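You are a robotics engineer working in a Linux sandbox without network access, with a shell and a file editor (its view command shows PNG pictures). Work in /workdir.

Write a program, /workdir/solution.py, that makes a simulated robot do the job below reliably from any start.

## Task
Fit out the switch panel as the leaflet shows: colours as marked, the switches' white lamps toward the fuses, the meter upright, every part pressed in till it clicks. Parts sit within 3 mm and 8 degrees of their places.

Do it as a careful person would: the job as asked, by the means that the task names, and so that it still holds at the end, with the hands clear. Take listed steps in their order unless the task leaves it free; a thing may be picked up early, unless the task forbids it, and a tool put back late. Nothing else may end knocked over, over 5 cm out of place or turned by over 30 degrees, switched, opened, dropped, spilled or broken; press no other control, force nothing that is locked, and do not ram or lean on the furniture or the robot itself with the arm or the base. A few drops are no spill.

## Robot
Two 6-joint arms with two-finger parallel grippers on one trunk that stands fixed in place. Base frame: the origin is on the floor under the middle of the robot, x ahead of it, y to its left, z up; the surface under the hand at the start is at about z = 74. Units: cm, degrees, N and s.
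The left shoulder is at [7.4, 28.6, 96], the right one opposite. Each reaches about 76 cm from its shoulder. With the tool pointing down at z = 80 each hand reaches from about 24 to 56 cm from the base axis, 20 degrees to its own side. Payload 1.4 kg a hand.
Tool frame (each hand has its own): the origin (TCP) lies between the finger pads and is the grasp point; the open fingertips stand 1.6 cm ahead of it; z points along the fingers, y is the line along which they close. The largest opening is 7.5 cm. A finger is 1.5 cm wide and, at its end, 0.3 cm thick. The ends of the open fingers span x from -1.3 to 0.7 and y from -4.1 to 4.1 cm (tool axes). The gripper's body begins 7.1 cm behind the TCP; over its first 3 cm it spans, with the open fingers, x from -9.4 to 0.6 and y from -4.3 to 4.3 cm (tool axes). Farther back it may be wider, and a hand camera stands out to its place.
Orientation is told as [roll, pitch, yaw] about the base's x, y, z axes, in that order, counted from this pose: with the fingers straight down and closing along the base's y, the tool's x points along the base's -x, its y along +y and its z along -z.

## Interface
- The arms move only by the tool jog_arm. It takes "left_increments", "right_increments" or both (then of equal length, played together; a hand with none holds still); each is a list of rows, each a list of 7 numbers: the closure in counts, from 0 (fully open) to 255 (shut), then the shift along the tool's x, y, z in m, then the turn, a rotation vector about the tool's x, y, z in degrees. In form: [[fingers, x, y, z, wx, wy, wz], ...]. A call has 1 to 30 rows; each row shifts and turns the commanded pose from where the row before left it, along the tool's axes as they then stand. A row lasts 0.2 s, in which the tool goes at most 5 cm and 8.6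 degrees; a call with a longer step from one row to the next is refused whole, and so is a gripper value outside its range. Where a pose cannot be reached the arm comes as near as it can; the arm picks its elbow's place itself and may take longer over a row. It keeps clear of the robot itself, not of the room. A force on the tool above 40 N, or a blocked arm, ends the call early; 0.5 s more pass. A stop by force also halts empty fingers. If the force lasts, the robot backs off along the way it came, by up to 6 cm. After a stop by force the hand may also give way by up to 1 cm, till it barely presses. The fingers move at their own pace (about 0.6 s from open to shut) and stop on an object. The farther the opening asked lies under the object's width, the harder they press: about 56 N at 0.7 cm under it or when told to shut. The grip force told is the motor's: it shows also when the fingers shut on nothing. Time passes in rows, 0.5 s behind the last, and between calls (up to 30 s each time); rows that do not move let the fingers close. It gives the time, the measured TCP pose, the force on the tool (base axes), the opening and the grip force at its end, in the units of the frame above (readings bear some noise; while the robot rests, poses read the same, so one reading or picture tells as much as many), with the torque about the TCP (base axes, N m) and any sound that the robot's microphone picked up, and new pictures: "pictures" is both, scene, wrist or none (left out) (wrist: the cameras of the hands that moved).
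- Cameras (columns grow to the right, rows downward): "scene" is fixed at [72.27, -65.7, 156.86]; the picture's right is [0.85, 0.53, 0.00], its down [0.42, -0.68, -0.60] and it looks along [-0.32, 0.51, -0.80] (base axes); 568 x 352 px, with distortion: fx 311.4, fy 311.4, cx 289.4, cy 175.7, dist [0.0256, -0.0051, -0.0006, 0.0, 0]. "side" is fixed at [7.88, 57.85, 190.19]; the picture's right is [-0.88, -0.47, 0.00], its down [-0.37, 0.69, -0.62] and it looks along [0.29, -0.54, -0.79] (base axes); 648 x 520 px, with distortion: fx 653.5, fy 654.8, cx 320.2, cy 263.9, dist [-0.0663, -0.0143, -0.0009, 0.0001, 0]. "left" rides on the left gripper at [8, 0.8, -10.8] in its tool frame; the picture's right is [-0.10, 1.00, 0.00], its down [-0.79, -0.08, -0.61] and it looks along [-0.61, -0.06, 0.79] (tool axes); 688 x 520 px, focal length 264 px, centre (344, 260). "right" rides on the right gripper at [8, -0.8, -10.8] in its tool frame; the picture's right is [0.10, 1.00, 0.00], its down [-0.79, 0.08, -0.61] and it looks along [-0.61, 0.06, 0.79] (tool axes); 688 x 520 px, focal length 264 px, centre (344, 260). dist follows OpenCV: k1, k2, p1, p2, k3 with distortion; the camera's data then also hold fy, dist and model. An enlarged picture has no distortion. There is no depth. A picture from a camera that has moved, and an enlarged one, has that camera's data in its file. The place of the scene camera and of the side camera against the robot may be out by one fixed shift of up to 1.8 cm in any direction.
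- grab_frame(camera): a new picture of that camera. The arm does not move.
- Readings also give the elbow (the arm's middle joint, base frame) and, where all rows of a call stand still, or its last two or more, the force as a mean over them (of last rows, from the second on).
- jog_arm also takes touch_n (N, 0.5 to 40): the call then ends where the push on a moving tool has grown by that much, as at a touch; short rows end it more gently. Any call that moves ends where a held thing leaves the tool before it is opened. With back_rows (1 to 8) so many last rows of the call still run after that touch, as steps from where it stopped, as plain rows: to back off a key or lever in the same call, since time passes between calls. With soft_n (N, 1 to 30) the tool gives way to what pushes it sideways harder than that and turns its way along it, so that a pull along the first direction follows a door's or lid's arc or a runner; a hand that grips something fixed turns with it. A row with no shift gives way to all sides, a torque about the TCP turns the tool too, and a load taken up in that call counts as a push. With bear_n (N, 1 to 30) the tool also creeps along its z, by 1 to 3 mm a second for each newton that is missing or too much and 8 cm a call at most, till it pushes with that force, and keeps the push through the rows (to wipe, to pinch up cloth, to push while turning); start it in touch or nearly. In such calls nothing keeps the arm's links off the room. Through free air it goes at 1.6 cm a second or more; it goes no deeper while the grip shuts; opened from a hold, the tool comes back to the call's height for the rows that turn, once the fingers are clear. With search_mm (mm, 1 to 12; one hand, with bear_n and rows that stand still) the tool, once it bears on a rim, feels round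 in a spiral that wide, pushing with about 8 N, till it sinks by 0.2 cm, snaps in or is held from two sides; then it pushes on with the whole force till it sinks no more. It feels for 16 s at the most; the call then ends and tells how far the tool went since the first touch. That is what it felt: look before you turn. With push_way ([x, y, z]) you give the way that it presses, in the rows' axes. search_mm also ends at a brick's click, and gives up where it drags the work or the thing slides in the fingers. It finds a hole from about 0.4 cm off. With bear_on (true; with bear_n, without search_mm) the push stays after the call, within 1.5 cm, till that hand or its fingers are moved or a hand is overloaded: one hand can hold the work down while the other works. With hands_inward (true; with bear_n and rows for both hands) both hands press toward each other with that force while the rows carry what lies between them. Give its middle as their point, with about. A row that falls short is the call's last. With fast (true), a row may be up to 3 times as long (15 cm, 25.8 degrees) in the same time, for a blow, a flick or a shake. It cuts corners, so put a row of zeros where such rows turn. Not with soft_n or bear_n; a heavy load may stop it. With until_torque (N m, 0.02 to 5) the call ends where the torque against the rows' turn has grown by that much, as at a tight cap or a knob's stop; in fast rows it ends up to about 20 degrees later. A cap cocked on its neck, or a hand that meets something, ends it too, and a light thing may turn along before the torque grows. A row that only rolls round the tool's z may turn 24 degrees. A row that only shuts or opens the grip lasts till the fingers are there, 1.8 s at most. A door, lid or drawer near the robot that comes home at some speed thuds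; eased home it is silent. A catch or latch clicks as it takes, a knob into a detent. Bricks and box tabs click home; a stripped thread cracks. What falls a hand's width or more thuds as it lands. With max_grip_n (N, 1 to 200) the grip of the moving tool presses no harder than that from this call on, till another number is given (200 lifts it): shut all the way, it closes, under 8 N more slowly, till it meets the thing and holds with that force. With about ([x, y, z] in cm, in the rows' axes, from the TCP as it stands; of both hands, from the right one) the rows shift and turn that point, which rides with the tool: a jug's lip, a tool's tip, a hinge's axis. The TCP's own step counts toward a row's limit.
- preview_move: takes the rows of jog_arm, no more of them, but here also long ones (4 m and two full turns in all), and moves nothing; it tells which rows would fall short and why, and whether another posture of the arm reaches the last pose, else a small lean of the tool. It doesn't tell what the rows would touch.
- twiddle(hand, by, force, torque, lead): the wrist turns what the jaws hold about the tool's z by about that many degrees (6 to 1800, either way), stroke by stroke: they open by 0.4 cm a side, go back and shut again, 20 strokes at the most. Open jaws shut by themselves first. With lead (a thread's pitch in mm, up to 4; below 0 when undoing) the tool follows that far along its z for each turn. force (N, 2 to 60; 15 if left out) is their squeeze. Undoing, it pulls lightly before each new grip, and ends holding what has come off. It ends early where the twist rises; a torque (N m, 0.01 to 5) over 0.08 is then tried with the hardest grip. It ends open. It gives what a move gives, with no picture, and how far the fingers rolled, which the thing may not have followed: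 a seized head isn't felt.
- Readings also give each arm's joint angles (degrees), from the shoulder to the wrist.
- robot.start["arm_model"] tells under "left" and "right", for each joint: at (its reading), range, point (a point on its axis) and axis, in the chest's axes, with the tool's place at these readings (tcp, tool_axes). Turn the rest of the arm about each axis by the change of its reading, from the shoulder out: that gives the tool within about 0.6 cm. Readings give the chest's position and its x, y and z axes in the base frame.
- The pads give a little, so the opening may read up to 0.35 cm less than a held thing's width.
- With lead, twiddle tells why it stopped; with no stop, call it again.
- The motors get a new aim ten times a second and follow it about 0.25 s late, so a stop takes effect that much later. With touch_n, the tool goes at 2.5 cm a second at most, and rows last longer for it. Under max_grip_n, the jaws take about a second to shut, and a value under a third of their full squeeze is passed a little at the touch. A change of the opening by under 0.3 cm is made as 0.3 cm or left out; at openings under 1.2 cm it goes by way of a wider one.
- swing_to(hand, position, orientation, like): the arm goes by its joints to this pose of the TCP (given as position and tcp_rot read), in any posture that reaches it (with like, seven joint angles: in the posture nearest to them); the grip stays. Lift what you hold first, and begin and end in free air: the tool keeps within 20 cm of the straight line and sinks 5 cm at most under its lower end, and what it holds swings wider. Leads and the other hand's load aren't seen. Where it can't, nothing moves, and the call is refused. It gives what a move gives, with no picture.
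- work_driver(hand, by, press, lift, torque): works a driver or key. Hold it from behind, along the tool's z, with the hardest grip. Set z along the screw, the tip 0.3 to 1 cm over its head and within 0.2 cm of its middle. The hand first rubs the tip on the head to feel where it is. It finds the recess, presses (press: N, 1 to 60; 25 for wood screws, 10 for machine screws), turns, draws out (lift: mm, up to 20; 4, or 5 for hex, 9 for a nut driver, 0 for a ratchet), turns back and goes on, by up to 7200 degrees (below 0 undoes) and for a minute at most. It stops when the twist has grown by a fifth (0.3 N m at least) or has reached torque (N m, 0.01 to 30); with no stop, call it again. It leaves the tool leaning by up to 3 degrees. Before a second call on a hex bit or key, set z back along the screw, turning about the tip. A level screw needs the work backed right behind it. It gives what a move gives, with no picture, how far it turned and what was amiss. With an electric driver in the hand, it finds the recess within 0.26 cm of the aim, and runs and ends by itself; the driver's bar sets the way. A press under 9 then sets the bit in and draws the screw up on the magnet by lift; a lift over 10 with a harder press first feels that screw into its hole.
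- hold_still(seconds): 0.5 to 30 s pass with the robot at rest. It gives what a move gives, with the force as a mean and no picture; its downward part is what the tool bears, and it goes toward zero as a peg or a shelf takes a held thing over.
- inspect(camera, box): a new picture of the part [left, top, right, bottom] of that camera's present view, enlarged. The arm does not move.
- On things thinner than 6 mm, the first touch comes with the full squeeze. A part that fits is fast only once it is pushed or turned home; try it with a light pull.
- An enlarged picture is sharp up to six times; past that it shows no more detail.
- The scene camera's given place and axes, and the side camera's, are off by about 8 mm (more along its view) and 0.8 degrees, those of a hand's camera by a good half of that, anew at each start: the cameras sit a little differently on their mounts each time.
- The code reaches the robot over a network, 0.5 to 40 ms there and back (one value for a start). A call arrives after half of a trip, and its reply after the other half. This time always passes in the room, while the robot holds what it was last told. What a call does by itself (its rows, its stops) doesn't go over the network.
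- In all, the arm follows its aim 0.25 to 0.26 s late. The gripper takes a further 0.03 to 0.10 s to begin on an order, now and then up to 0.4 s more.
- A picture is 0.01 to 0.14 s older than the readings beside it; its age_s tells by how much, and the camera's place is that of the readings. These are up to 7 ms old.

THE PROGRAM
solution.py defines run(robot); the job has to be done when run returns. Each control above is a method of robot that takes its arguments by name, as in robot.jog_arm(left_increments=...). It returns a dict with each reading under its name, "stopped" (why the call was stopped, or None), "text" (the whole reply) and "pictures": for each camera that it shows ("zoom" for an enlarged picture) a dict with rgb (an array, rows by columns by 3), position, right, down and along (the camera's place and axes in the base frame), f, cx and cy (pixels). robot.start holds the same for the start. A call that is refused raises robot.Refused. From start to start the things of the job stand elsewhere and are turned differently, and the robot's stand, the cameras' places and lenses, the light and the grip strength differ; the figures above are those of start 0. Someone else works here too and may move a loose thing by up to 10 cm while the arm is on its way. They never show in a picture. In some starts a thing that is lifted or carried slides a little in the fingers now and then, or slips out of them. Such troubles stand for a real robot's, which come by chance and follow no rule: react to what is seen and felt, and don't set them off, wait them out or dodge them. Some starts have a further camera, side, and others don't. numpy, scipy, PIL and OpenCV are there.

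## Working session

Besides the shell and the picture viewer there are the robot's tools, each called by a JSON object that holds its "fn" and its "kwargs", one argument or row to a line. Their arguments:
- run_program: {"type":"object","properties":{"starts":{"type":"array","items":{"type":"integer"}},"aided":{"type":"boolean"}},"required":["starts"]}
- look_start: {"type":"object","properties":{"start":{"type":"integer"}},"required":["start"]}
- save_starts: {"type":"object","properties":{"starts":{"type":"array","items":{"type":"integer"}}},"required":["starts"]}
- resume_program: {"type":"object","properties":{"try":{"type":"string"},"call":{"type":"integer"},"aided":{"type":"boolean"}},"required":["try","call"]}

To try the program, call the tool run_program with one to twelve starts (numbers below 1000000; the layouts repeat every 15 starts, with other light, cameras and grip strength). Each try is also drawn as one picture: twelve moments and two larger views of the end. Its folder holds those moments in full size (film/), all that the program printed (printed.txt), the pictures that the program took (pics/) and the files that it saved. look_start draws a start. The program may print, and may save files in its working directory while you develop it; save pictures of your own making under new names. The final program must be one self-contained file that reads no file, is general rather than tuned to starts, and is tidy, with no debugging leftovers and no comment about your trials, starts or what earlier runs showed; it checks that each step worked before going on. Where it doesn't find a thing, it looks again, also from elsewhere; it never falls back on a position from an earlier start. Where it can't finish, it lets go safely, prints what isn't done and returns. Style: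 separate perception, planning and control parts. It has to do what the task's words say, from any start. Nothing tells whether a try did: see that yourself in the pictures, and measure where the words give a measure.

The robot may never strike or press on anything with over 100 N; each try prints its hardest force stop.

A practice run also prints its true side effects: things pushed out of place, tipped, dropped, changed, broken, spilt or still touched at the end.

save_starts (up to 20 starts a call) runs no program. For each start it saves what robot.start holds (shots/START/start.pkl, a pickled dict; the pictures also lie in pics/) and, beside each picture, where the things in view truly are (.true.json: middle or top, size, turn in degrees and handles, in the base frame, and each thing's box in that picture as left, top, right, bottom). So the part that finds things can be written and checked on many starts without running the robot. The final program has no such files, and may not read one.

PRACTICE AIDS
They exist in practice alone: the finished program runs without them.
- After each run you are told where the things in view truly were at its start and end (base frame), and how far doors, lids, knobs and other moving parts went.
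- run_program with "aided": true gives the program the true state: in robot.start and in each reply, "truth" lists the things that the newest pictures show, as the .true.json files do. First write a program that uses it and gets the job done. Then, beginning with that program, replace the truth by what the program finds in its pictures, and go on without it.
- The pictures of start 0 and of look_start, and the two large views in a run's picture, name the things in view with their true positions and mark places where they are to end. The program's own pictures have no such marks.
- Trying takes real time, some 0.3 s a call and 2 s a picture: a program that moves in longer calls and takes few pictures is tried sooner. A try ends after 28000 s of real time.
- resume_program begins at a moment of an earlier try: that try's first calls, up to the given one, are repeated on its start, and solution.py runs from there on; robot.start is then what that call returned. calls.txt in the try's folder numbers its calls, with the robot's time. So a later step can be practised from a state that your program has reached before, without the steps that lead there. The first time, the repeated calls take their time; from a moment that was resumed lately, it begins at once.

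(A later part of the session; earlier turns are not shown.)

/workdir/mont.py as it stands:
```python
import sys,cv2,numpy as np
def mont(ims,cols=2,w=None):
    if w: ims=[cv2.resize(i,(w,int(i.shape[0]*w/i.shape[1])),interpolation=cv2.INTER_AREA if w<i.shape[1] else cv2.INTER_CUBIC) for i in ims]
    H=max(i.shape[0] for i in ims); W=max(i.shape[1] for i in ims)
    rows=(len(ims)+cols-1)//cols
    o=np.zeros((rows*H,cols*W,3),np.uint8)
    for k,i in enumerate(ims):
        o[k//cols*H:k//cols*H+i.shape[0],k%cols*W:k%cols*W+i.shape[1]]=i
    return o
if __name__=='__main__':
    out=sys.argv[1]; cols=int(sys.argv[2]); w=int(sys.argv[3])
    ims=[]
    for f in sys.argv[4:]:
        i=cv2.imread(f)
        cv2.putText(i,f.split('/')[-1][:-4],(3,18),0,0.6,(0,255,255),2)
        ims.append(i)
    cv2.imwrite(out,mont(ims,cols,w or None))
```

```bash
cd /workdir && grep -n "outlet" runs/035_start8/log.txt | cut -c1-170 | head -70
```

```text
11:   f4 recog power outlet su0.69 sh0.99 in1.0 [  0.    -0.     1.    48.12 -38.25  73.99] 
109:LAY power outlet 2
110:[890s c299 r1346 p208] STEP lay <<run_path>.Job object at 0x7f56a5a86660> power outlet 2
111:   f60 track power outlet su0.83 sh1.00 in1.0 [-0.09  0.06 -0.46  0.08  0.02 -0.03] 
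112:[896s c301 r1368 p221] carry power outlet turn c1.1 right w3.60 lean30>28 at[ 48.19 -38.22] to[ 32.24 -38.55] tip[0.   0.   1.76]
113:   f61 track power outlet su0.84 sh1.00 in1.0 [-0.04 -0.03  0.55  0.03  0.04 -0.04] 
115:   f62 track power outlet su0.88 sh0.96 in1.0 [-0.34 -0.11  0.54  0.01  0.06  0.02] 
116:   f63 track power outlet su0.86 sh0.99 in1.0 [ 0.01 -0.09  0.08 -0.   -0.06 -0.  ] 
117:   f64 held_ power outlet su0.85 sh0.98 in0.9 [-0.05 -0.04 -0.   -0.01 -0.01 -0.  ] 
120:   f65 held_ power outlet su0.75 sh1.00 in0.9 [ 0.09 -0.01  0.   -0.   -0.    0.  ] 
121:[964s c324 r1468 p223] STEP lay <<run_path>.Job object at 0x7f56a5a86660> power outlet 2
122:   f66 track power outlet su0.82 sh0.89 in1.0 [-1.28  4.2  -0.84  0.75  0.18  0.38] 
123:[964s c325 r1470 p224] carry power outlet turn c1.0 right w2.80 lean36>36 at[ 33.14 -38.04] to[ 32.12 -38.05] tip[0.   0.6  1.24]
124:   f67 track power outlet su0.74 sh0.86 in1.0 [-1.04 -0.13  0.15 -0.11 -0.02  0.11] 
125:   f68 track power outlet su0.81 sh0.81 in1.0 [-1.48 -0.34  0.02  0.03  0.06 -0.06] 
126:   f69 held_ power outlet su0.80 sh0.79 in0.9 [-0.26  0.01  0.01  0.03 -0.    0.03] 
129:   f70 held_ power outlet su0.82 sh0.95 in0.9 [-0.7   0.52  0.14 -0.01 -0.13  0.04] 
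130:[1016s c346 r1545 p227] STEP lay <<run_path>.Job object at 0x7f56a5a86660> power outlet 2
131:   f71 track power outlet su0.84 sh1.00 in0.9 [-0.09  0.09  0.66  0.24 -1.79  0.06] 
133:[1016s c347 r1547 p227] STEP advance power outlet
134:   f72 track power outlet su0.84 sh1.00 in1.0 [ 0.07  0.06  0.22 -0.    0.04  0.08] 
135:[1016s c348 r1554 p234] carry power outlet turn c2.6 right w2.80 lean39>33 at[ 32.25 -35.46] to[ 32.01 -35.88] tip[0.   0.6  1.24]
136:   f73 track power outlet su0.93 sh1.00 in1.0 [-0.01  0.01  0.    0.09  0.1   0.01] 
137:   f74 track power outlet su0.91 sh1.00 in1.0 [-0.01  0.02  0.   -0.04  0.01  0.01] 
138:   f75 held_ power outlet su0.94 sh1.00 in0.8 [ 2.71 -1.12 -0.06  0.03  0.1  -0.03] 
141:[1062s c364 r1604 p235] STEP advance power outlet
142:   f76 track power outlet su0.84 sh0.76 in1.0 [ 0.55 -0.07 -0.05 -0.15  0.05 -0.55] 
143:   f77 recog power outlet su0.85 sh0.99 in1.0 [  0.08  -0.97   0.22  32.14 -35.33  75.26] 
144:[1062s c366 r1611 p238] carry power outlet fit c1.4 right w3.60 lean40>39 at[ 32.14 -35.32] to[ 46.46 -25.62] tip[0.   0.   1.76]
145:   f78 track power outlet su0.67 sh0.97 in1.0 [ 0.13  0.    0.07  0.14  0.09 -0.06] 
146:   f79 track power outlet su0.76 sh0.94 in1.0 [ 0.8  -0.14  0.16 -0.05 -0.05 -0.04] 
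147:   f80 track power outlet su0.76 sh0.94 in1.0 [ 0.75  0.2   0.05 -0.01  0.04  0.05] 
148:   f81 held_ power outlet su0.62 sh0.96 in0.9 [-1.64 -0.86  0.05  0.02 -0.04 -0.05] 
151:   f82 held_ power outlet su0.76 sh0.90 in0.9 [ 0.    0.    0.01 -0.    0.   -0.  ] 
153:   SPOIL power outlet (np.float64(-0.763880111284934), np.float64(-0.7848845662085795))
155:[1121s c391 r1686 p240] STEP push_home power outlet
157:   f85 plugg power outlet su0.68 sh0.23 in0.8 [-1.25  1.73  0.01 -0.07 -0.06  1.49] UNSURE
158:   f86 stuck power outlet su0.44 sh0.80 in1.0 [-0.32  0.62 89.26 -0.69 -0.82  1.88] 
160:   f88 plugg power outlet su0.51 sh0.17 in0.9 [-2.34 -0.17  0.04 -0.   -0.03  1.51] UNSURE
161:   f89 stuck power outlet su0.80 sh0.88 in1.0 [  0.29  -0.71 102.7   -0.67  -0.89   1.89] 
163:   f91 plugg power outlet su0.57 sh0.12 in0.3 [ 0.99 -0.9   0.    0.03  0.04 -0.15] UNSURE
164:   f92 stuck power outlet su0.45 sh0.88 in1.0 [ -0.33  -0.21 104.05  -0.79  -0.94   1.84] 
166:   f94 plugg power outlet su0.47 sh0.18 in0.8 [-2.14  0.2  -0.01 -0.08  0.06  1.09] UNSURE
167:   f95 stuck power outlet su0.80 sh0.88 in1.0 [ 0.49  0.2  85.8  -0.56 -0.92  1.83] 
168:Setback: the power outlet does not stand in its place
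171:[1155s c401 r1734 p249] STEP advance power outlet
172:   f97 track power outlet su0.69 sh0.92 in1.0 [-0.1   0.2   0.98 -0.21  0.12  0.1 ] 
173:[1161s c403 r1744 p252] carry power outlet turn c1.5 right w3.60 lean0>0 at[ 45.42 -24.99] to[ 34.12 -33.3 ] tip[ 0.   -0.3   1.24]
174:   f98 track power outlet su0.58 sh0.87 in1.0 [ 0.15 -0.01 -1.4   0.11  0.13  0.06] 
175:   f99 track power outlet su0.56 sh0.25 in1.0 [-0.17 -0.48 -0.47  0.17  0.06  0.04] UNSURE
176:Setback: the power outlet is not in the hand
179:[1198s c417 r1798 p253] STEP advance power outlet
181:   f101 recognise none ['power outlet'] [ 56.27 -41.1   74.6 ]
182:   f102 recognise none ['power outlet'] [36.48  1.34 74.6 ]
183:   f103 recognise none ['power outlet'] [37.35  6.26 74.6 ]
184:   f104 recognise none ['power outlet'] [62.73 -6.45 74.6 ]
185:   f105 recognise none ['power outlet'] [86.27 49.69 74.6 ]
186:   f106 recognise none ['power outlet'] [ 47.35 -53.88  74.6 ]
187:   f107 recognise none ['power outlet'] [ 61.42 -29.83  74.6 ]
188:   f108 recognise none ['power outlet'] [ 58.22 -41.52  74.6 ]
189:   -> missing ['power outlet']
190:Setback: the power outlet is not to be seen
193:[1378s c467 r2159 p306] STEP advance power outlet
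195:   f110 recognise none ['power outlet'] [ 56.17 -41.33  74.6 ]
196:   f111 recognise none ['power outlet'] [36.77  1.53 74.6 ]
197:   f112 recognise none ['power outlet'] [37.67  6.63 74.6 ]
198:   f113 recognise none ['power outlet'] [63.69 -6.29 74.6 ]
199:   f114 recognise none ['power outlet'] [86.31 49.61 74.6 ]
200:   f115 recognise none ['power outlet'] [ 47.38 -54.07  74.6 ]
201:   f116 recognise none ['power outlet'] [ 61.38 -29.68  74.6 ]
```

```bash
cd /workdir && sed -n 168,182p runs/035_start8/log.txt | cut -c1-200; python3 mont.py /tmp/m.png 3 520 runs/035_start8/f09[5789].jpg runs/035_start8/f100.jpg; grep -n "volt" runs/035_start3/log.txt | cut -c1-170 | sed -n 1,75p
```

```text
Setback: the power outlet does not stand in its place
[1149s c399 r1728 p249] seek_panel 
   f96 panel [ 0.03 -0.04  0.09 -0.08 -0.07 -0.01]
[1155s c401 r1734 p249] STEP advance power outlet
   f97 track power outlet su0.69 sh0.92 in1.0 [-0.1   0.2   0.98 -0.21  0.12  0.1 ] 
[1161s c403 r1744 p252] carry power outlet turn c1.5 right w3.60 lean0>0 at[ 45.42 -24.99] to[ 34.12 -33.3 ] tip[ 0.   -0.3   1.24]
   f98 track power outlet su0.58 sh0.87 in1.0 [ 0.15 -0.01 -1.4   0.11  0.13  0.06] 
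   f99 track power outlet su0.56 sh0.25 in1.0 [-0.17 -0.48 -0.47  0.17  0.06  0.04] UNSURE
Setback: the power outlet is not in the hand
[1190s c414 r1784 p253] seek_panel 
   f100 panel [-0.01 -0.05 -0.11 -0.09 -0.11 -0.03]
[1198s c417 r1798 p253] STEP advance power outlet
[1198s c417 r1798 p254] seek 1 (array([ 46.17, -25.1 ,  74.6 ]),)
   f101 recognise none ['power outlet'] [ 56.27 -41.1   74.6 ]
   f102 recognise none ['power outlet'] [36.48  1.34 74.6 ]
13:   f6 recognise none ['fuse cover', 'volt meter'] [ 23.89 -49.06  74.6 ]
14:   f7 recog volt meter su0.61 sh0.99 in1.0 [ -0.     0.02   1.    44.49 -50.28  73.89] 
93:LAY volt meter 5
94:[765s c259 r1165 p188] STEP lay <<run_path>.Job object at 0x7f7e099ea660> volt meter 5
95:   f56 track volt meter su0.70 sh1.00 in1.0 [-0.45 -0.18 -0.06  0.49 -0.09 -0.03] 
96:   f57 track volt meter su0.38 sh0.78 in1.0 [ 0.47  0.15 -0.07 -0.47  0.1   0.  ] 
97:[771s c261 r1196 p210] carry volt meter turn c0.5 right w5.00 lean30>27 at[ 44.18 -50.68] to[ 31.35 -25.23] tip[0.   0.26 0.67]
98:   f58 track volt meter su0.77 sh0.98 in1.0 [ 0.02 -0.06  0.02 -0.12  0.34 -0.03] 
99:   f59 track volt meter su0.73 sh0.97 in1.0 [-0.05  0.11  0.4  -0.01 -0.01  0.03] 
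100:   f60 held_ volt meter su0.74 sh0.99 in0.9 [-0.04  0.04 -0.    0.13 -0.01 -0.01] 
103:   f61 held_ volt meter su0.58 sh0.96 in0.9 [ 0.   -0.   -0.03 -0.    0.   -0.  ] 
104:[841s c281 r1287 p212] STEP lay <<run_path>.Job object at 0x7f7e099ea660> volt meter 5
105:   f62 track volt meter su0.89 sh0.80 in1.0 [0.2  0.38 0.17 0.03 0.41 0.72] 
106:   f63 track volt meter su0.89 sh0.80 in1.0 [-0.2  -0.38  0.17 -0.03 -0.41  0.72] 
107:   f64 recog volt meter su0.86 sh0.77 in1.0 [ -0.    -0.98   0.19  31.45 -24.34  74.98] 
108:[841s c283 r1301 p218] carry volt meter turn c0.7 right w5.00 lean33>38 at[ 31.45 -24.34] to[ 31.68 -24.63] tip[0.   0.77 2.37]
109:   f65 track volt meter su0.78 sh0.89 in1.0 [ 0.66 -0.07  0.04 -0.27  0.29 -0.2 ] 
110:   f66 track volt meter su0.73 sh0.90 in1.0 [ 0.58 -0.05 -0.21  0.03  0.   -0.05] 
111:   f67 track volt meter su0.72 sh0.93 in1.0 [ 0.63 -0.14 -0.18 -0.02  0.03  0.06] 
112:   f68 held_ volt meter su0.82 sh0.89 in0.9 [ 0.67 -0.24 -0.35 -0.12  0.02 -0.01] 
115:[902s c305 r1383 p220] STEP lay <<run_path>.Job object at 0x7f7e099ea660> volt meter 5
116:   f69 track volt meter su0.85 sh1.00 in1.0 [-0.61  0.39 -1.18  0.13  0.17 -0.04] 
117:   f70 track volt meter su0.85 sh1.00 in1.0 [ 0.61 -0.39 -1.18 -0.13 -0.17 -0.04] 
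119:[902s c306 r1385 p221] STEP advance volt meter
120:   f71 track volt meter su0.85 sh1.00 in1.0 [-0.62  0.41 -0.03 -0.01 -0.01 -0.04] 
121:   f72 track volt meter su0.85 sh1.00 in1.0 [ 0.62 -0.41 -0.03  0.01  0.01 -0.04] 
122:[902s c307 r1410 p240] carry volt meter turn c2.3 right w4.40 lean36>33 at[ 31.7  -24.06] to[ 30.58 -23.  ] tip[0.   1.03 1.16]
123:   f73 track volt meter su0.88 sh1.00 in1.0 [-0.09 -0.18  0.19  0.32 -0.5   0.29] 
124:   f74 track volt meter su0.84 sh1.00 in1.0 [-0.13  0.93  0.01 -0.03  0.01 -0.  ] 
125:Setback: the jaws have caught the volt meter by an edge
128:[958s c321 r1470 p241] STEP advance volt meter
129:   f76 track volt meter su0.88 sh1.00 in1.0 [-0.06 -0.54 -0.23 -0.2  -0.3   0.26] 
130:   f77 track volt meter su0.88 sh1.00 in1.0 [ 0.06  0.54 -0.23  0.2   0.3   0.26] 
131:[964s c323 r1497 p261] carry volt meter turn c2.3 left w4.40 lean36>33 at[ 31.36 -23.91] to[34.06 28.31] tip[0.   0.26 1.16]
132:   f78 track volt meter su0.85 sh1.00 in1.0 [-0.65  0.22 -0.43  0.09  0.02  0.15] 
133:   f79 track volt meter su0.84 sh1.00 in1.0 [-0.4  -0.23  0.72 -0.03 -0.   -0.07] 
134:   f80 track volt meter su0.84 sh1.00 in1.0 [-0.38 -0.16  0.06 -0.01 -0.02  0.03] 
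135:   f81 held_ volt meter su0.87 sh0.94 in0.9 [-0.19 -0.17 -0.06 -0.02 -0.01  0.01] 
138:   f82 held_ volt meter su0.83 sh0.96 in0.9 [-0.12 -0.04 -0.    0.   -0.   -0.  ] 
139:[1044s c348 r1586 p264] STEP advance volt meter
140:   f83 track volt meter su0.86 sh0.69 in0.8 [ 0.34  0.01 -0.02  0.02  0.15 -1.76] 
141:   f84 track volt meter su0.85 sh0.48 in0.8 [ 0.32 -0.05 -0.01 -0.02 -0.13 -1.78] UNSURE
142:   f85 recog volt meter su0.78 sh0.81 in1.0 [-0.    0.03 -1.   34.49 28.98 76.66] 
143:[1044s c350 r1624 p284] carry volt meter turn c2.3 left w4.40 lean36>33 at[34.48 28.95] to[33.25 28.31] tip[ 0.   -1.03  1.16]
144:   f86 track volt meter su0.77 sh0.73 in1.0 [-0.04  0.31  0.15 -0.35  0.09  0.07] 
145:   f87 track volt meter su0.79 sh0.76 in1.0 [-0.05 -0.47 -0.31  0.12  0.01  0.05] 
146:Setback: the jaws have caught the volt meter by an edge
149:[1102s c365 r1683 p286] STEP advance volt meter
150:   f89 track volt meter su0.77 sh0.79 in1.0 [-0.06 -0.45  1.15 -0.42  0.06  0.24] 
151:   f90 track volt meter su0.77 sh0.79 in1.0 [ 0.06  0.45  1.15  0.42 -0.06  0.24] 
152:   f91 recog volt meter su0.80 sh0.86 in1.0 [-0.01  0.01 -1.   34.08 29.03 76.67] 
153:[1108s c368 r1714 p307] carry volt meter turn c2.3 left w4.40 lean36>33 at[34.06 29.03] to[33.25 28.31] tip[0.   1.03 1.16]
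154:   f92 track volt meter su0.79 sh0.76 in1.0 [-0.01 -0.17 -0.23  0.24  0.02  0.  ] 
155:   f93 track volt meter su0.74 sh0.77 in1.0 [-0.01 -0.71  0.15 -0.32  0.06 -0.23] 
156:   f94 track volt meter su0.74 sh0.76 in1.0 [-0.07  0.11 -0.22  0.03 -0.06  0.07] 
157:Setback: the jaws have caught the volt meter by an edge
160:[1166s c385 r1773 p309] STEP advance volt meter
161:   f96 track volt meter su0.75 sh0.79 in1.0 [-0.07  0.46  1.02 -0.11 -0.04  0.17] 
162:   f97 track volt meter su0.75 sh0.79 in1.0 [ 0.07 -0.46  1.02  0.11  0.04  0.17] 
163:   f98 recog volt meter su0.79 sh0.85 in1.0 [ 0.02  0.   -1.   33.95 29.12 76.73] 
164:[1172s c388 r1804 p330] carry volt meter turn c2.3 left w4.40 lean36>33 at[33.98 29.1 ] to[33.65 28.37] tip[ 0.   -0.26  1.16]
165:   f99 track volt meter su-0.41 sh0.42 in1.0 [-0.24  0.55 -8.28 -0.08  0.25  0.11] UNSURE
166:   f100 track volt meter su-0.41 sh0.42 in1.0 [ 0.24 -0.55 -8.28  0.08 -0.25  0.11] UNSURE
167:Setback: the volt meter is not where it was
170:[1211s c395 r1842 p331] STEP advance volt meter
171:   f102 track volt meter su0.75 sh0.79 in1.0 [-0.08  0.59 -0.15 -0.03 -0.06  0.18] 
172:   f103 track volt meter su0.75 sh0.79 in1.0 [ 0.08 -0.59 -0.15  0.03  0.06  0.18] 
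173:   f104 recog volt meter su0.76 sh0.81 in1.0 [ 0.01  0.   -1.   33.96 29.18 76.76] 
174:[1217s c398 r1874 p352] carry volt meter turn c2.4 right w4.40 lean48>21 at[33.98 29.17] to[ 31.35 -22.75] tip[ 0.   -0.51  1.16]
175:   f105 track volt meter su-0.50 sh0.56 in1.0 [-1.53  0.65  4.97  0.1   0.03  0.13] UNSURE
176:   f106 track volt meter su-0.50 sh0.56 in1.0 [ 1.53 -0.65  4.97 -0.1  -0.03  0.13] UNSURE
177:Setback: the volt meter is not where it was
180:[1261s c407 r1914 p353] STEP advance volt meter
181:   f108 track volt meter su0.13 sh0.61 in1.0 [-1.36  0.14  0.08  0.3   0.56 -0.13] UNSURE
182:   f109 track volt meter su0.13 sh0.61 in1.0 [ 1.36 -0.14  0.08 -0.3  -0.56 -0.13] UNSURE
```

View /tmp/m.png

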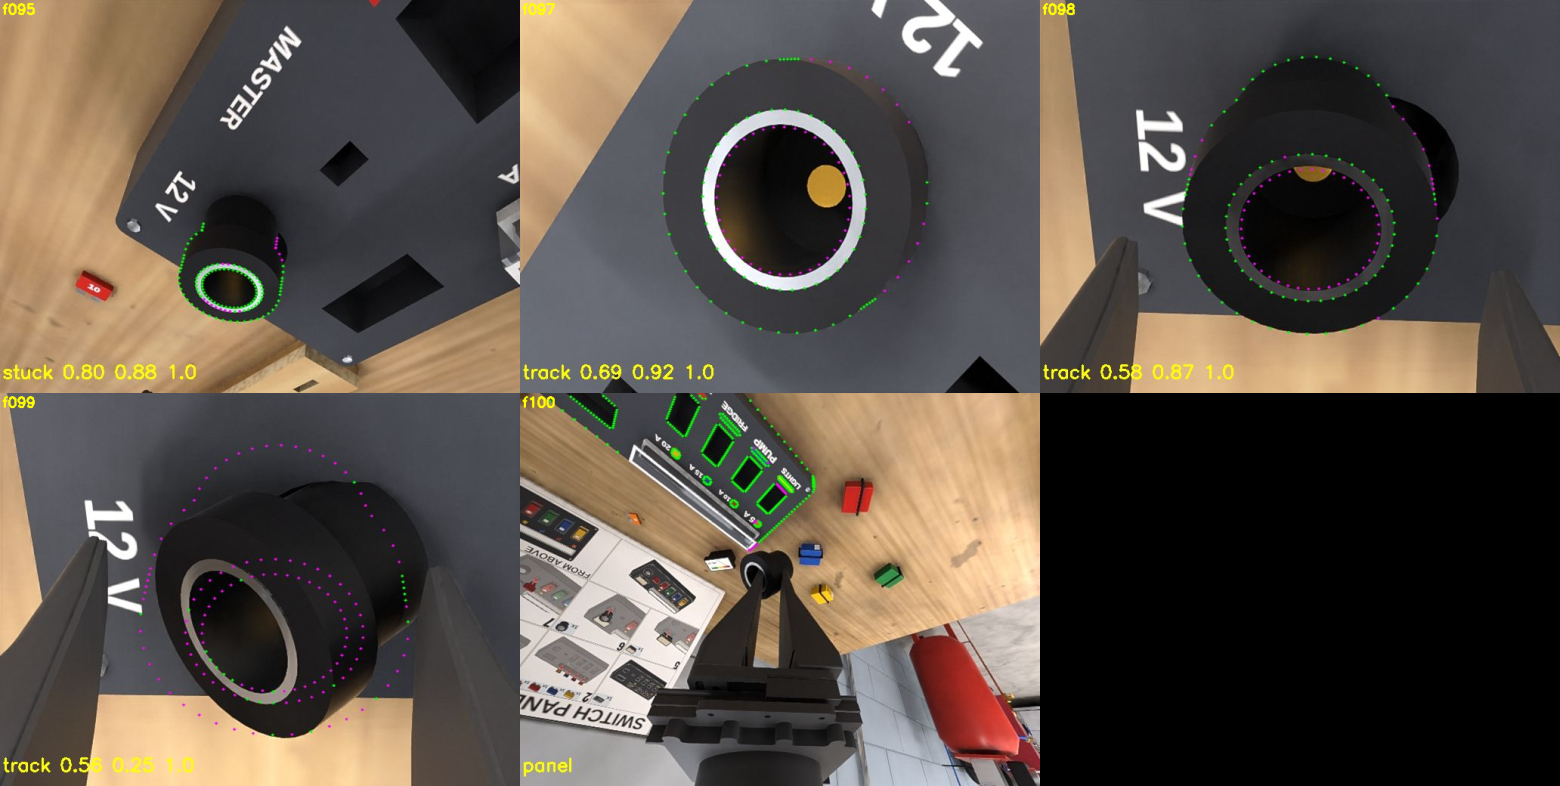

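```bash
cd /workdir && sed -n '/LAY fuse cover/,/RESULT fuse cover/p' runs/035_start1/log.txt | cut -c1-165 | head -90
```

```text
LAY fuse cover 2
[361s c126 r545 p98] STEP lay <<run_path>.Job object at 0x7fef21dea660> fuse cover 2
   f19 track fuse cover su0.40 sh0.81 in1.0 [ 0.05  0.12 -0.18 -0.15 -0.21 -0.07] 
[368s c128 r598 p130] carry fuse cover turn c4.1 right w2.06 lean36>73 at[63.53  5.12] to[ 30.45 -41.01] tip[8.34 0.   0.76]
   f20 track fuse cover su0.13 sh0.89 in1.0 [-0.56  0.09  0.08 -0.18 -0.01 -0.05] 
   f21 track fuse cover su-0.06 sh0.81 in1.0 [-0.14  0.06  0.05 -0.06 -0.07  0.  ] 
   f22 track fuse cover su-0.10 sh0.79 in1.0 [-0.2   0.    0.02 -0.02 -0.06 -0.04] 
   f23 held_ fuse cover su0.00 sh0.79 in0.9 [-0.25  0.29  0.15 -0.01 -0.04  0.03] 
   -> picked open2.09 vs plan [-0.29 -0.2   0.03 -0.08  0.01 -0.04]
[442s c146 r684 p135] put_down 
   f24 held_ fuse cover su-0.27 sh0.24 in1.0 [ 0.02  0.74  0.19 -0.41 -0.06 -0.26] UNSURE
[471s c155 r726 p136] STEP lay <<run_path>.Job object at 0x7fef21dea660> fuse cover 2
   f25 track fuse cover su-0.48 sh0.10 in1.0 [-0.49  2.34 -0.48 -0.06 -0.04 -0.18] UNSURE
   f26 recognise none ['fuse cover'] [ 29.8  -39.94  75.06]
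[476s c158 r764 p151] seek 1 (array([ 29.8 , -39.94,  75.06]),)
   f27 recog fuse cover su0.50 sh0.75 in1.0 [ -0.03  -1.     0.    32.21 -41.57  75.14] 
   -> missing []
[497s c161 r807 p167] carry fuse cover turn c1.8 right w2.38 lean30>76 at[ 32.21 -41.57] to[26.55 31.98] tip[1.19 0.39 1.19]
   f28 track fuse cover su0.38 sh0.65 in0.6 [-0.37 -3.02 -0.44 -1.83 -0.1   5.63] UNSURE
   f29 track fuse cover su-0.36 sh0.20 in0.6 [ 0.89 -1.72 -0.48 -2.5  -0.33  6.31] UNSURE
Setback: the fuse cover is not in the hand
[544s c173 r849 p170] seek_panel 
   f30 panel [ 0.04 -0.01 -0.09  0.05  0.07 -0.02]
[553s c176 r858 p170] STEP lay <<run_path>.Job object at 0x7fef21dea660> fuse cover 2
   f31 recognise none ['fuse cover'] [ 32.42 -39.83  74.6 ]
[560s c178 r870 p176] seek 1 (array([ 32.42, -39.83,  74.6 ]),)
   f32 recog fuse cover su0.43 sh0.78 in1.0 [  0.    -1.     0.    30.06 -35.68  75.14] 
   -> missing []
[571s c181 r902 p192] carry fuse cover turn c2.2 right w2.38 lean30>76 at[ 30.06 -35.68] to[27.44 32.5 ] tip[ 2.38 -0.58  1.19]
   f33 track fuse cover su0.53 sh0.76 in1.0 [-0.28 -0.16 -0.49  0.07 -0.01  0.05] 
   f34 track fuse cover su0.31 sh0.75 in0.9 [-0.13 -0.2   0.3  -1.47 -0.16  0.03] 
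   f35 track fuse cover su0.37 sh0.79 in0.9 [-0.27  0.15  0.17  1.66 -0.02 -0.02] 
Setback: the fingers do not get round the fuse cover
[612s c192 r940 p196] seek_panel 
   f36 panel [ 0.03  0.01  0.02 -0.06  0.01 -0.02]
[618s c194 r946 p196] STEP lay <<run_path>.Job object at 0x7fef21dea660> fuse cover 2
   f37 track fuse cover su0.60 sh0.85 in1.0 [-0.27 -0.25 -0.52  0.13 -0.1   0.08] 
[624s c196 r960 p201] carry fuse cover turn c2.6 right w2.38 lean30>76 at[ 30.11 -35.54] to[27.44 32.5 ] tip[ 2.38 -0.58  1.19]
   f38 track fuse cover su0.54 sh0.75 in1.0 [-0.27  0.06 -0.56 -0.01 -0.    0.02] 
   f39 track fuse cover su0.29 sh0.73 in0.9 [-0.18  0.1   0.13 -2.16 -0.17 -0.04] 
   f40 track fuse cover su0.18 sh0.66 in0.9 [-0.15 -0.11  0.18  1.03 -0.01  0.03] UNSURE
   TEXT ['stopped in row 13 (right hand): the held thing left the tool; the commanded pose is now the measured one']
Setback: stopped in row 13 (right hand): the held thing left the tool; the commanded pose is now the measured one
Setback: the fuse cover is not in the hand
[666s c212 r1010 p206] seek_panel 
   f41 panel [-0.02 -0.04 -0.12  0.07  0.01 -0.04]
[672s c214 r1014 p206] STEP lay <<run_path>.Job object at 0x7fef21dea660> fuse cover 2
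   f42 recog fuse cover su0.33 sh0.82 in0.8 [ -0.01  -1.     0.    33.06 -34.98  75.24] 
[678s c216 r1027 p213] carry fuse cover turn c2.0 right w2.38 lean0>66 at[ 33.06 -34.98] to[27.14 32.47] tip[-3.57 -0.39  1.19]
   f43 track fuse cover su0.56 sh0.74 in1.0 [-0.15  0.14 -0.06 -0.45 -0.14 -0.02] 
   f44 track fuse cover su0.43 sh0.81 in0.9 [ 0.02 -0.13 -0.15 -1.07 -0.01  0.  ] 
   f45 track fuse cover su0.56 sh0.87 in0.9 [-0.02  0.12 -0.11 -1.09 -0.   -0.04] 
Setback: the fingers do not get round the fuse cover
[719s c230 r1065 p218] seek_panel 
   f46 panel [-0.   -0.03 -0.07  0.05  0.05 -0.05]
[724s c232 r1070 p218] STEP advance fuse cover
   f47 track fuse cover su0.28 sh0.67 in1.0 [-0.18 -0.25 -0.19 -3.43 -0.21  0.09] UNSURE
   f48 recog fuse cover su0.39 sh0.76 in1.0 [  0.    -1.    -0.    31.06 -36.59  75.17] 
[731s c235 r1096 p236] carry fuse cover fetch c3.1 right w2.38 lean29>29 at[ 31.06 -36.59] to[ 30.63 -40.89] tip[ 0.18 -0.04  1.27]
   f49 track fuse cover su0.36 sh0.74 in0.9 [-0.36  0.08  0.26 -0.07 -0.09 -0.14] 
   f50 track fuse cover su0.21 sh0.69 in1.0 [-0.01  0.07 -0.42  0.14  0.13  0.06] 
   f51 held_ fuse cover su0.44 sh0.76 in0.9 [-2.49  0.1   0.64  0.16 -0.04 -0.01] 
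   -> picked open2.32 vs plan [ -7.7    0.87 -11.21  -0.23  -0.14   0.25]
[773s c246 r1145 p240] put_down 
   f52 held_ fuse cover su0.28 sh0.70 in0.9 [-0.04  0.01  0.03  0.   -0.    0.  ] 
[789s c253 r1172 p242] STEP advance fuse cover
   f53 track fuse cover su0.43 sh0.82 in1.0 [ 0.4  -0.14  0.36  0.04 -0.05  0.03] 
[789s c254 r1181 p248] carry fuse cover turn c2.8 right w2.38 lean42>70 at[ 30.86 -41.16] to[26.79 31.5 ] tip[-1.19 -0.2   1.19]
   f54 track fuse cover su0.03 sh0.83 in1.0 [-0.02  0.1   0.37 -0.17 -0.07 -0.09] 
   reach miss [-0.16  0.23 -0.02]
   f55 track fuse cover su-0.34 sh0.75 in1.0 [ 0.1  -0.02  0.16 -0.04  0.01 -0.01] 
   f56 track fuse cover su-0.25 sh0.76 in1.0 [ 0.67  0.06  0.12  0.02  0.03 -0.02] 
   f57 held_ fuse cover su0.14 sh0.77 in0.9 [0.05 0.13 0.16 0.   0.01 0.01] 
   -> picked open2.34 vs plan [ 0.05  0.19  0.14  0.    0.02 -0.02]
[827s c268 r1227 p254] put_down 
   f58 held_ fuse cover su-0.07 sh0.65 in0.9 [-2.5  -0.17  2.02  0.25  0.18 -0.01] UNSURE
[858s c277 r1272 p256] STEP advance fuse cover
   f59 track fuse cover su-0.86 sh0.08 in0.9 [ 0.04 -0.23 -0.02 -0.01  0.06 -0.04] UNSURE
   f60 recog fuse cover su0.30 sh0.85 in1.0 [-0.01 -0.02 -1.   24.53 32.56 76.4 ] 
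[858s c279 r1302 p272] carry fuse cover turn c2.7 left w2.06 lean0>61 at[24.55 32.56] to[27.14 30.94] tip[0.   0.   0.76]
   f61 track fuse cover su0.56 sh0.93 in1.0 [-0.26 -0.09 -0.29  0.03  0.02 -0.04] 
   f62 track fuse cover su0.37 sh0.86 in1.0 [-0.47 -0.02  0.22 -0.01  0.05  0.03] 
   f63 held_ fuse cover su0.62 sh0.79 in0.9 [-0.21  0.03  0.11  0.    0.01 -0.  ] 
   -> picked open2.09 vs plan [ 0.21 -0.11  0.12  0.03 -0.   -0.09]
[906s c291 r1358 p276] put_down 
   f64 held_ fuse cover su-0.58 sh0.72 in0.9 [-0.64 -1.21 -0.32 -0.   -0.08 -0.19] 
[931s c300 r1403 p278] STEP advance fuse cover
   f65 track fuse cover su-0.05 sh0.48 in0.7 [ 1.03  1.45 -0.23  3.22 -0.02 -1.11] UNSURE
   f66 recognise none ['fuse cover'] [27.08 31.89 75.05]
   f67 track fuse cover su0.17 sh0.67 in0.8 [ 1.26  1.31  0.44  1.5  -0.19 -0.94] UNSURE
```

```bash
cd /workdir && sed -n '/LAY fuse cover/,/RESULT fuse cover/p' runs/035_start5/log.txt | cut -c1-165 | head -70; grep -n -B12 -A14 "row 28" runs/035_start5/log.txt | cut -c1-165 | head -50
```

```text
LAY fuse cover 2
[321s c113 r443 p72] STEP lay <<run_path>.Job object at 0x7f8da9fe2660> fuse cover 2
   f16 track fuse cover su0.60 sh0.87 in1.0 [-0.13 -0.14 -0.24 -0.04 -0.22  0.18] 
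[330s c115 r518 p97] carry fuse cover turn c4.1 left w2.06 lean48>72 at[59.8  43.77] to[ 28.42 -39.09] tip[-3.57  0.    1.83]
   f17 track fuse cover su0.45 sh0.87 in0.4 [ 0.12  0.09 -1.22 -0.32 -1.04  0.84] 
Setback: a pose is out of reach
[368s c120 r555 p98] seek_panel 
   f18 panel [ 0.03  0.05 -0.07  0.02  0.07  0.02]
[374s c122 r561 p98] STEP lay <<run_path>.Job object at 0x7f8da9fe2660> fuse cover 2
   f19 track fuse cover su0.34 sh0.93 in1.0 [-0.19  0.02 -1.24 -0.02  0.45  0.13] 
[380s c124 r573 p103] carry fuse cover turn c3.7 left w2.06 lean48>72 at[59.41 43.53] to[ 28.42 -39.09] tip[-3.57  0.    1.83]
   f20 track fuse cover su0.30 sh0.85 in0.4 [-0.54  0.04 -1.57  0.18 -0.02  0.18] 
   f21 track fuse cover su0.42 sh0.72 in0.7 [ 0.05  0.18 -0.67 -0.17  0.06 -0.13] 
   reach miss [-1.09 -0.41 -1.29]
   f22 track fuse cover su0.35 sh0.69 in0.8 [ 0.06 -0.01 -2.81  0.01  0.62  0.03] 
Setback: the fingers do not get round the fuse cover
[421s c138 r625 p108] seek_panel 
   f23 panel [-0.05  0.08 -0.05 -0.02  0.01 -0.02]
[427s c140 r633 p108] STEP lay <<run_path>.Job object at 0x7f8da9fe2660> fuse cover 2
   f24 track fuse cover su-0.26 sh0.35 in1.0 [ 0.05 -0.04 -3.6  -0.15  0.31  0.12] UNSURE
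   f25 recog fuse cover su0.41 sh0.85 in1.0 [ 0.   -0.    1.   58.07 42.75 74.1 ] 
[433s c143 r660 p118] carry fuse cover turn c2.3 left w2.06 lean24>65 at[58.07 42.75] to[ 28.42 -39.09] tip[2.38 0.   1.62]
   f26 track fuse cover su0.67 sh0.89 in1.0 [ 1.15 -0.07  0.07  0.2   0.01 -0.46] 
   reach miss [-0.31 -0.01 -0.55]
   f27 track fuse cover su0.43 sh0.93 in1.0 [ 0.25  0.17 -0.08 -0.21 -0.22  0.5 ] 
   f28 track fuse cover su0.53 sh0.88 in1.0 [ 0.54  0.18  0.23  0.11 -0.16 -0.  ] 
   f29 held_ fuse cover su0.55 sh0.76 in0.9 [ 0.07  0.18  0.41 -0.01 -0.01  0.49] 
   -> picked open2.11 vs plan [-0.1  -0.13 -0.4   0.01 -0.01 -0.52]
[478s c158 r716 p124] put_down 
   f30 held_ fuse cover su-0.58 sh0.83 in0.9 [-0.07 -0.06 -0.01  0.   -0.01 -0.01] 
[508s c168 r765 p124] STEP lay <<run_path>.Job object at 0x7f8da9fe2660> fuse cover 2
   f31 track fuse cover su-0.32 sh0.69 in1.0 [ 0.59  1.34  0.29  0.07 -0.15  0.06] UNSURE
   f32 recognise none ['fuse cover'] [ 27.69 -37.86  75.06]
   f33 track fuse cover su0.52 sh0.80 in1.0 [ 1.18  0.94  0.2  -0.18 -0.01  0.08] 
[527s c174 r808 p134] carry fuse cover turn c2.1 right w2.38 lean30>76 at[ 27.98 -38.95] to[ 27.38 -38.47] tip[ 2.38 -0.58  1.19]
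   f34 track fuse cover su0.49 sh0.76 in1.0 [-0.05 -0.07 -0.25 -0.01 -0.01 -0.05] 
   f35 track fuse cover su0.32 sh0.74 in1.0 [-0.06  0.   -0.18 -0.01  0.03 -0.01] 
   f36 held_ fuse cover su0.07 sh0.63 in0.9 [-0.25 -0.22  0.71  0.16 -0.12  0.03] UNSURE
   -> picked open2.37 vs plan [-0.    0.09 -0.    0.07 -0.    0.03]
[551s c184 r840 p138] put_down 
   f37 held_ fuse cover su-0.31 sh0.58 in0.9 [-0.5   0.05 -0.44  0.06 -0.08 -0.01] UNSURE
[577s c193 r877 p140] STEP lay <<run_path>.Job object at 0x7f8da9fe2660> fuse cover 2
   f38 track fuse cover su0.13 sh0.66 in1.0 [-0.5   1.13 -2.3   0.5   3.79 -0.28] UNSURE
   f39 recog fuse cover su0.49 sh0.81 in1.0 [ -0.01  -0.01   1.    30.29 -41.06  74.03] 
[583s c196 r896 p150] carry fuse cover turn c1.1 right w2.06 lean6>62 at[ 30.3  -41.05] to[ 27.9  -39.23] tip[0.   0.   1.62]
   f40 track fuse cover su0.73 sh0.95 in1.0 [0.58 0.01 0.31 0.05 0.06 0.04] 
   f41 track fuse cover su0.69 sh0.94 in1.0 [ 0.73  0.03 -0.11 -0.02  0.02 -0.03] 
   TEXT ['stopped in row 12 (right hand): the held thing left the tool; the commanded pose is now the measured one']
Setback: stopped in row 12 (right hand): the held thing left the tool; the commanded pose is now the measured one
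Setback: the fuse cover is not in the hand
[625s c210 r939 p153] seek_panel 
   f42 panel [-0.11  0.02  0.06 -0.04 -0.04  0.01]
[631s c212 r945 p153] STEP advance fuse cover
   f43 recog fuse cover su0.57 sh0.92 in1.0 [ -0.01  -0.02   1.    30.22 -40.75  74.03] 
[638s c214 r960 p160] carry fuse cover fit c2.7 right w2.06 lean42>42 at[ 30.22 -40.73] to[51.47 14.24] tip[2.38 0.   1.62]
   f44 track fuse cover su0.32 sh0.86 in1.0 [ 0.41 -0.01 -0.13  0.1   0.14  0.08] 
   f45 track fuse cover su0.09 sh0.81 in1.0 [ 0.47  0.03 -0.14  0.08  0.06 -0.02] 
   f46 held_ fuse cover su0.37 sh0.77 in0.9 [ 0.15  0.09  0.03 -0.   -0.   -0.  ] 
   -> picked open2.08 vs plan [ 0.1  -0.11 -0.12  0.02  0.01 -0.07]
[668s c225 r1001 p165] insert 
   f47 held_ fuse cover su0.43 sh0.53 in0.9 [-0.87 -3.11 -0.3   0.06  0.02 -0.08] UNSURE
   f48 panel [-0.04  0.09 -0.08  0.05  0.09 -0.09]
   -> enter [1. 1.] depth0.42 rel[ 6.89 -0.43 -0.27  0.36  0.08 -0.5 ] lean42
[712s c239 r1067 p166] STEP push_home fuse cover
   f49 panel [-0.   -0.07  0.15 -0.06 -0.17 -0.11]
   f50 plugg fuse cover su0.35 sh0.85 in0.4 [-0.56 -0.22 -0.07  0.1  -0.01  0.29] 
   f51 panel [-0.17  0.03 -0.1  -0.02  0.14 -0.08]
   TEXT ['heard: snap']
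   press left lean7 str27 top80.38 travel0.29 clicks1 3:80.31 9:80.26
   -> RESULT fuse cover done=True proud=0.00 panel[47.52  9.79] -90.2
195-[1249s c415 r1883 p306] seek_panel 
196-   f114 panel [-0.04  0.01  0.09 -0.   -0.02 -0.01]
197-[1255s c417 r1890 p306] STEP advance volt meter
198-   f115 track volt meter su0.67 sh0.90 in1.0 [ 0.01  0.13  0.09  0.02  0.   -0.11] 
199-   f116 track volt meter su0.38 sh0.64 in1.0 [-0.05 -0.2   0.1  -0.02 -0.   -0.1 ] UNSURE
200-[1259s c419 r1899 p309] carry volt meter turn c1.2 left w5.00 lean24>24 at[51.84  1.35] to[36.1  41.18] tip[0.   0.26 1.64]
201-   f117 track volt meter su0.77 sh1.00 in0.9 [ 0.16  0.13  0.03 -0.05  0.04  0.04] 
202-   f118 track volt meter su0.76 sh1.00 in0.9 [ 0.05  0.08  0.04 -0.03  0.01  0.06] 
203-   f119 track volt meter su0.77 sh1.00 in0.9 [ 0.06  0.04  0.   -0.01  0.02  0.01] 
204-   f120 held_ volt meter su0.73 sh1.00 in0.9 [ 0.01 -0.01  0.06  0.01 -0.    0.  ] 
205-   -> picked open4.94 vs plan [-0.01 -0.27 -0.07 -0.11 -0.01  0.01]
206-[1292s c434 r1938 p311] put_down 
207:   TEXT ['stopped in row 28 (left hand): the held thing left the tool; the commanded pose is now the measured one']
208:Setback: stopped in row 28 (left hand): the held thing left the tool; the commanded pose is now the measured one
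209-Setback: the volt meter is not in the hand
210-[1308s c439 r1957 p311] seek_panel 
211-   f121 panel [-0.09  0.09  0.01 -0.03 -0.07 -0.03]
212-[1316s c442 r1965 p312] STEP advance volt meter
213-   f122 recog volt meter su0.66 sh1.00 in1.0 [-0.01  0.01  1.   38.62 41.12 73.94] 
214-[1322s c444 r1976 p316] carry volt meter fit c0.0 left w3.00 lean24>24 at[38.64 41.11] to[51.08  0.92] tip[-2.    0.    1.89]
215-   f123 track volt meter su0.73 sh0.94 in1.0 [ 0.2  -0.34 -0.22  0.27 -0.05 -0.14] 
216-   reach miss [-0.18 -0.11 -0.02]
217-   f124 track volt meter su0.47 sh0.41 in0.5 [-0.05 -0.17  1.96  7.36  2.09  0.01] UNSURE
218-   f125 track volt meter su0.34 sh0.31 in0.4 [-0.17 -0.3   0.92  7.32  2.26  0.07] UNSURE
219-Setback: the volt meter is not in the hand
220-[1361s c459 r2015 p317] seek_panel 
221-   f126 panel [-0.07  0.02  0.08 -0.03 -0.03 -0.01]
222-[1367s c461 r2021 p318] STEP advance volt meter
```

```bash
cd /workdir && cat src/h_control.py
```

```text
# =============================================================================================
# Control: one arm
# =============================================================================================

FRICTION_LAG = np.array([0.35, 1.15, 0.45, 0.75, 0.55, 0.5])     # degrees a joint trails its aim
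SAG = np.array([0, 0, 0.3, 0, 0, 0])                             # degrees it settles below its aim
SHAKE = 2 * FRICTION_LAG * [1, 1, -1, -1, 1, 1]
YIELD = np.array([0.01, 0.033, 0.033, 0.35, 0.4, 0.4])           # degrees a N m of a push, unread
NO_FORCE = np.zeros(3)
JABS = (31, 37, 43)                                              # N; a jab is too short to block the arm


class Setback(Exception):
    """A step did not work out."""


class Stop(Setback):
    """The robot has ended a move early."""


class Arm:
    """Drives one arm in joint space, and keeps track of what it has been told.

    The joints are soft: an aim beyond a contact is a force, and a shake frees them of friction.
    """

    def __init__(self, robot, hand, pair):
        self.robot, self.hand, self.pair = robot, hand, pair
        self.chain = Chain(robot.start, hand)
        self.wood = WOOD
        self.closure = 0
        self.grip = None
        self.clicks = 0
        self.note(robot.start)
        self.aim = self.q

    def note(self, reply):
        self.reply = reply
        self.q = self.chain.read_joints(reply)
        self.opening = reply[self.hand + "_opening"]

    def order(self, control, **arguments):
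        """Calls one of the robot's controls, and takes in its readings and sounds."""
        reply = control(**arguments)
        self.clicks += "snap" in reply["text"] or "click" in reply["text"]
        if self.hand + "_position" in reply:
            self.note(reply)
        return reply

    @property
    def tool(self):
        return self.chain.tool(self.q)

    def reset_aim(self):
        """Makes the last joint readings the robot's aim, whatever it was before."""
        self.aim = np.clip(self.q, JOINT_LOW - 1, JOINT_HIGH + 1)
        T = self.chain.nominal(self.aim)
        angles = Rotation.from_matrix(T[:3, :3] @ TOOL_DOWN).as_euler("xyz", degrees=True)
        try:
            self.order(self.robot.swing_to, hand=self.hand, position=T[:3, 3].tolist(),
                       orientation=angles.tolist(), like=list(self.reply[self.hand + "_joint angles"]))
        except self.robot.Refused as refusal:
            print(f"The {self.hand} arm keeps its aim: {refusal}")

    def play(self, aims, **options):
        """Runs through joint aims, one a row."""
        if not np.all(np.isfinite(aims)):
            raise Setback("a pose is out of reach")
        for first in range(0, len(aims), 30):
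            chunk = np.array(aims[first:first + 30])
            poses = self.chain.nominal(np.r_[[self.aim], chunk])
            rows = [[int(self.closure), *(step[3:] / 100).tolist(), *step[:3].tolist()]
                    for step in twist_of(inv(poses[:-1]) @ poses[1:])]
            reply = self.order(self.robot.jog_arm, **{self.hand + "_increments": rows}, **options)
            self.aim = chunk[-1]
            if reply["stopped"] or "out of reach" in reply["text"]:
                for arm in self.pair.values():
                    arm.note(reply)
                    arm.reset_aim()
                raise Stop(reply["stopped"] or "a pose is out of reach")

    def paced(self, waypoints, step):
        """Aims along straight legs in joint space, at most step cm and 2 step degrees apart."""
        if not np.all(np.isfinite(waypoints)):
            raise Setback("a pose is out of reach")
        legs = zip([self.aim] + list(waypoints), waypoints)
        path = np.concatenate([[self.aim]] + [np.linspace(a, b, 61)[1:] for a, b in legs])
        poses = self.chain.nominal(path)
        moves = twist_of(inv(poses[:-1]) @ poses[1:])
        effort = np.r_[0, np.cumsum(np.maximum(np.linalg.norm(moves[:, :3], axis=1) / 2,
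                                               np.linalg.norm(moves[:, 3:], axis=1)) / step + 1e-9)]
        count = int(effort[-1]) + 2
        weights = np.minimum(np.minimum(np.arange(count), np.arange(count)[::-1]) + 1, 2)
        marks = np.cumsum(weights) / weights.sum() * effort[-1]
        return list(np.stack([np.interp(marks, effort, joint) for joint in path.T], axis=1))

    def move(self, waypoints, settle=True, step=3.8):
        """Goes through joint angles in free air."""
        aims = self.paced([q - SAG for q in waypoints], step)
        self.play(aims + [aims[-1] + (-1) ** i * (1 - i / 12) * SHAKE for i in range(13 * settle)])

    def aim_for(self, T, force=NO_FORCE, point=None):
        """The aim at which the tool, standing at T, pushes with this force at a point."""
        q = self.chain.joints_for(T)
        load = torques(self.chain, q, T[:3, 3] if point is None else point, force)
        return q + load * (1 / STIFFNESS + YIELD) - SAG

    def pushing_tool(self, force, point):
        """The tool's pose while it pushes so."""
        return self.chain.tool(self.q - YIELD * torques(self.chain, self.q, point, force))

    def glide(self, legs, shake=0.5, rest=6):
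        """Goes slowly through pairs of an aim and a number of rows, under a shake that dies away."""
        aims = [self.aim]
        for aim, rows in legs:
            aims += list(np.linspace(aims[-1], aim, rows + 1)[1:])
        shakes = np.r_[np.full(len(aims) - 1, shake), np.linspace(shake, 0, rest + 1)[1:]]
        aims = aims[1:] + [aims[-1]] * rest
        self.play([aim + (-1) ** i * size * SHAKE for i, (aim, size) in enumerate(zip(aims, shakes))])

    def slide_to(self, T, force=NO_FORCE, point=None, pace=0.4):
        """Takes the tool along a straight line, and ends pushing with a force."""
        start = self.chain.tool(self.aim + SAG)
        change = np.r_[rotvec(T[:3, :3] @ start[:3, :3].T), T[:3, 3] - start[:3, 3]]
        rows = int(max(np.linalg.norm(change[3:]) / pace, np.linalg.norm(change[:3]) / 3)) + 3
        between = [about(start[:3, 3], nudge(change * k / rows)) @ start for k in range(1, rows)]
        aims = [self.aim_for(tool) for tool in between]
        legs = [(aim, 1) for aim in aims if np.all(np.isfinite(aim))]
        self.glide(legs + [(self.aim_for(T), rows - len(legs)), (self.aim_for(T, force, point), 3)])

    def reach(self, T, tolerance=0.1, tries=2):
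        """Slides the tool to a pose in free air, and makes up for what the readings say it misses."""
        self.slide_to(T)
        for _ in range(tries):
            miss = self.chain.joints_for(T) - self.q
            if np.linalg.norm(apply(self.tool, TIP) - apply(T, TIP)) < tolerance:
                break
            self.glide([(self.aim + 0.7 * np.clip(miss, -FRICTION_LAG, FRICTION_LAG), 2)], shake=0.8, rest=8)

    def bear_down(self, touch, point, travel):
        """Presses on a point that may sink so far: harder and harder till a click, at last in jabs."""
        clicks, top, force = self.clicks, point[2], 0

        def aim(force):
            return self.aim_for(shift(point) @ touch.stance, -force * EZ, point)

        for harder in [*np.linspace(0, touch.strength, 4)[1:], *JABS]:
            if self.clicks > clicks:
                break
            if not force:
                force = 3
                self.slide_to(shift(point) @ touch.stance, -force * EZ, point)
            sunk = top - (self.pushing_tool(-force * EZ, point) @ inv(touch.stance))[2, 3]
            point, steady = np.r_[point[:2], top - np.clip(sunk, 0, travel)], min(harder, touch.strength)
            try:
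                if steady > force:
                    self.glide([(aim(steady), 2 + int(steady - force) // 3)], shake=0.25, rest=3)
                force = steady
                if harder > steady and self.clicks == clicks:
                    jab = steady + (harder - steady) * np.array([0.6, 1, 1, 0.5, 0])
                    self.play([aim(push) for push in jab], fast=True)
            except Stop:
                force = 0
        self.glide([(aim(0), 3 + int(force / 4))], shake=0, rest=1)

    def set_opening(self, opening, **options):
        self.closure = round(255 * np.clip(1 - opening / WIDEST, 0, 1))
        self.play([self.aim] * 3, **options)

    def view(self, picture):
        lens = np.array([[picture["f"], 0, picture["cx"] - 0.5], [0, picture["f"], picture["cy"] - 0.5],
                         [0, 0, 1]])
        tool = self.tool
        return View(np.asarray(picture["rgb"]), lens, tool @ self.chain.mount, self.wood,
                    hand_blinds(tool, self.opening))

    def framing(self):
        """The geometry of the camera's whole view from here, without taking a picture."""
        return self.view(self.robot.start["pictures"][self.hand])

    def look(self):
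        return self.view(self.order(self.robot.grab_frame, camera=self.hand)["pictures"][self.hand])

    def look_at(self, points, border=8):
        """An enlarged view of these points."""
        whole = self.framing()
        pixels = np.clip(whole.project(points), 0, whole.size)
        middle = (pixels.min(axis=0) + pixels.max(axis=0)) / 2
        zoom = np.clip(np.min(whole.size / (np.ptp(pixels, axis=0) + 2 * border)), 1.05, 6)
        half = whole.size / zoom / 2
        middle = np.clip(middle, half, whole.size - half)
        box = np.r_[np.ceil(middle - half), np.floor(middle + half)].astype(int).tolist()
        return self.view(self.order(self.robot.inspect, camera=self.hand, box=box)["pictures"]["zoom"])
```

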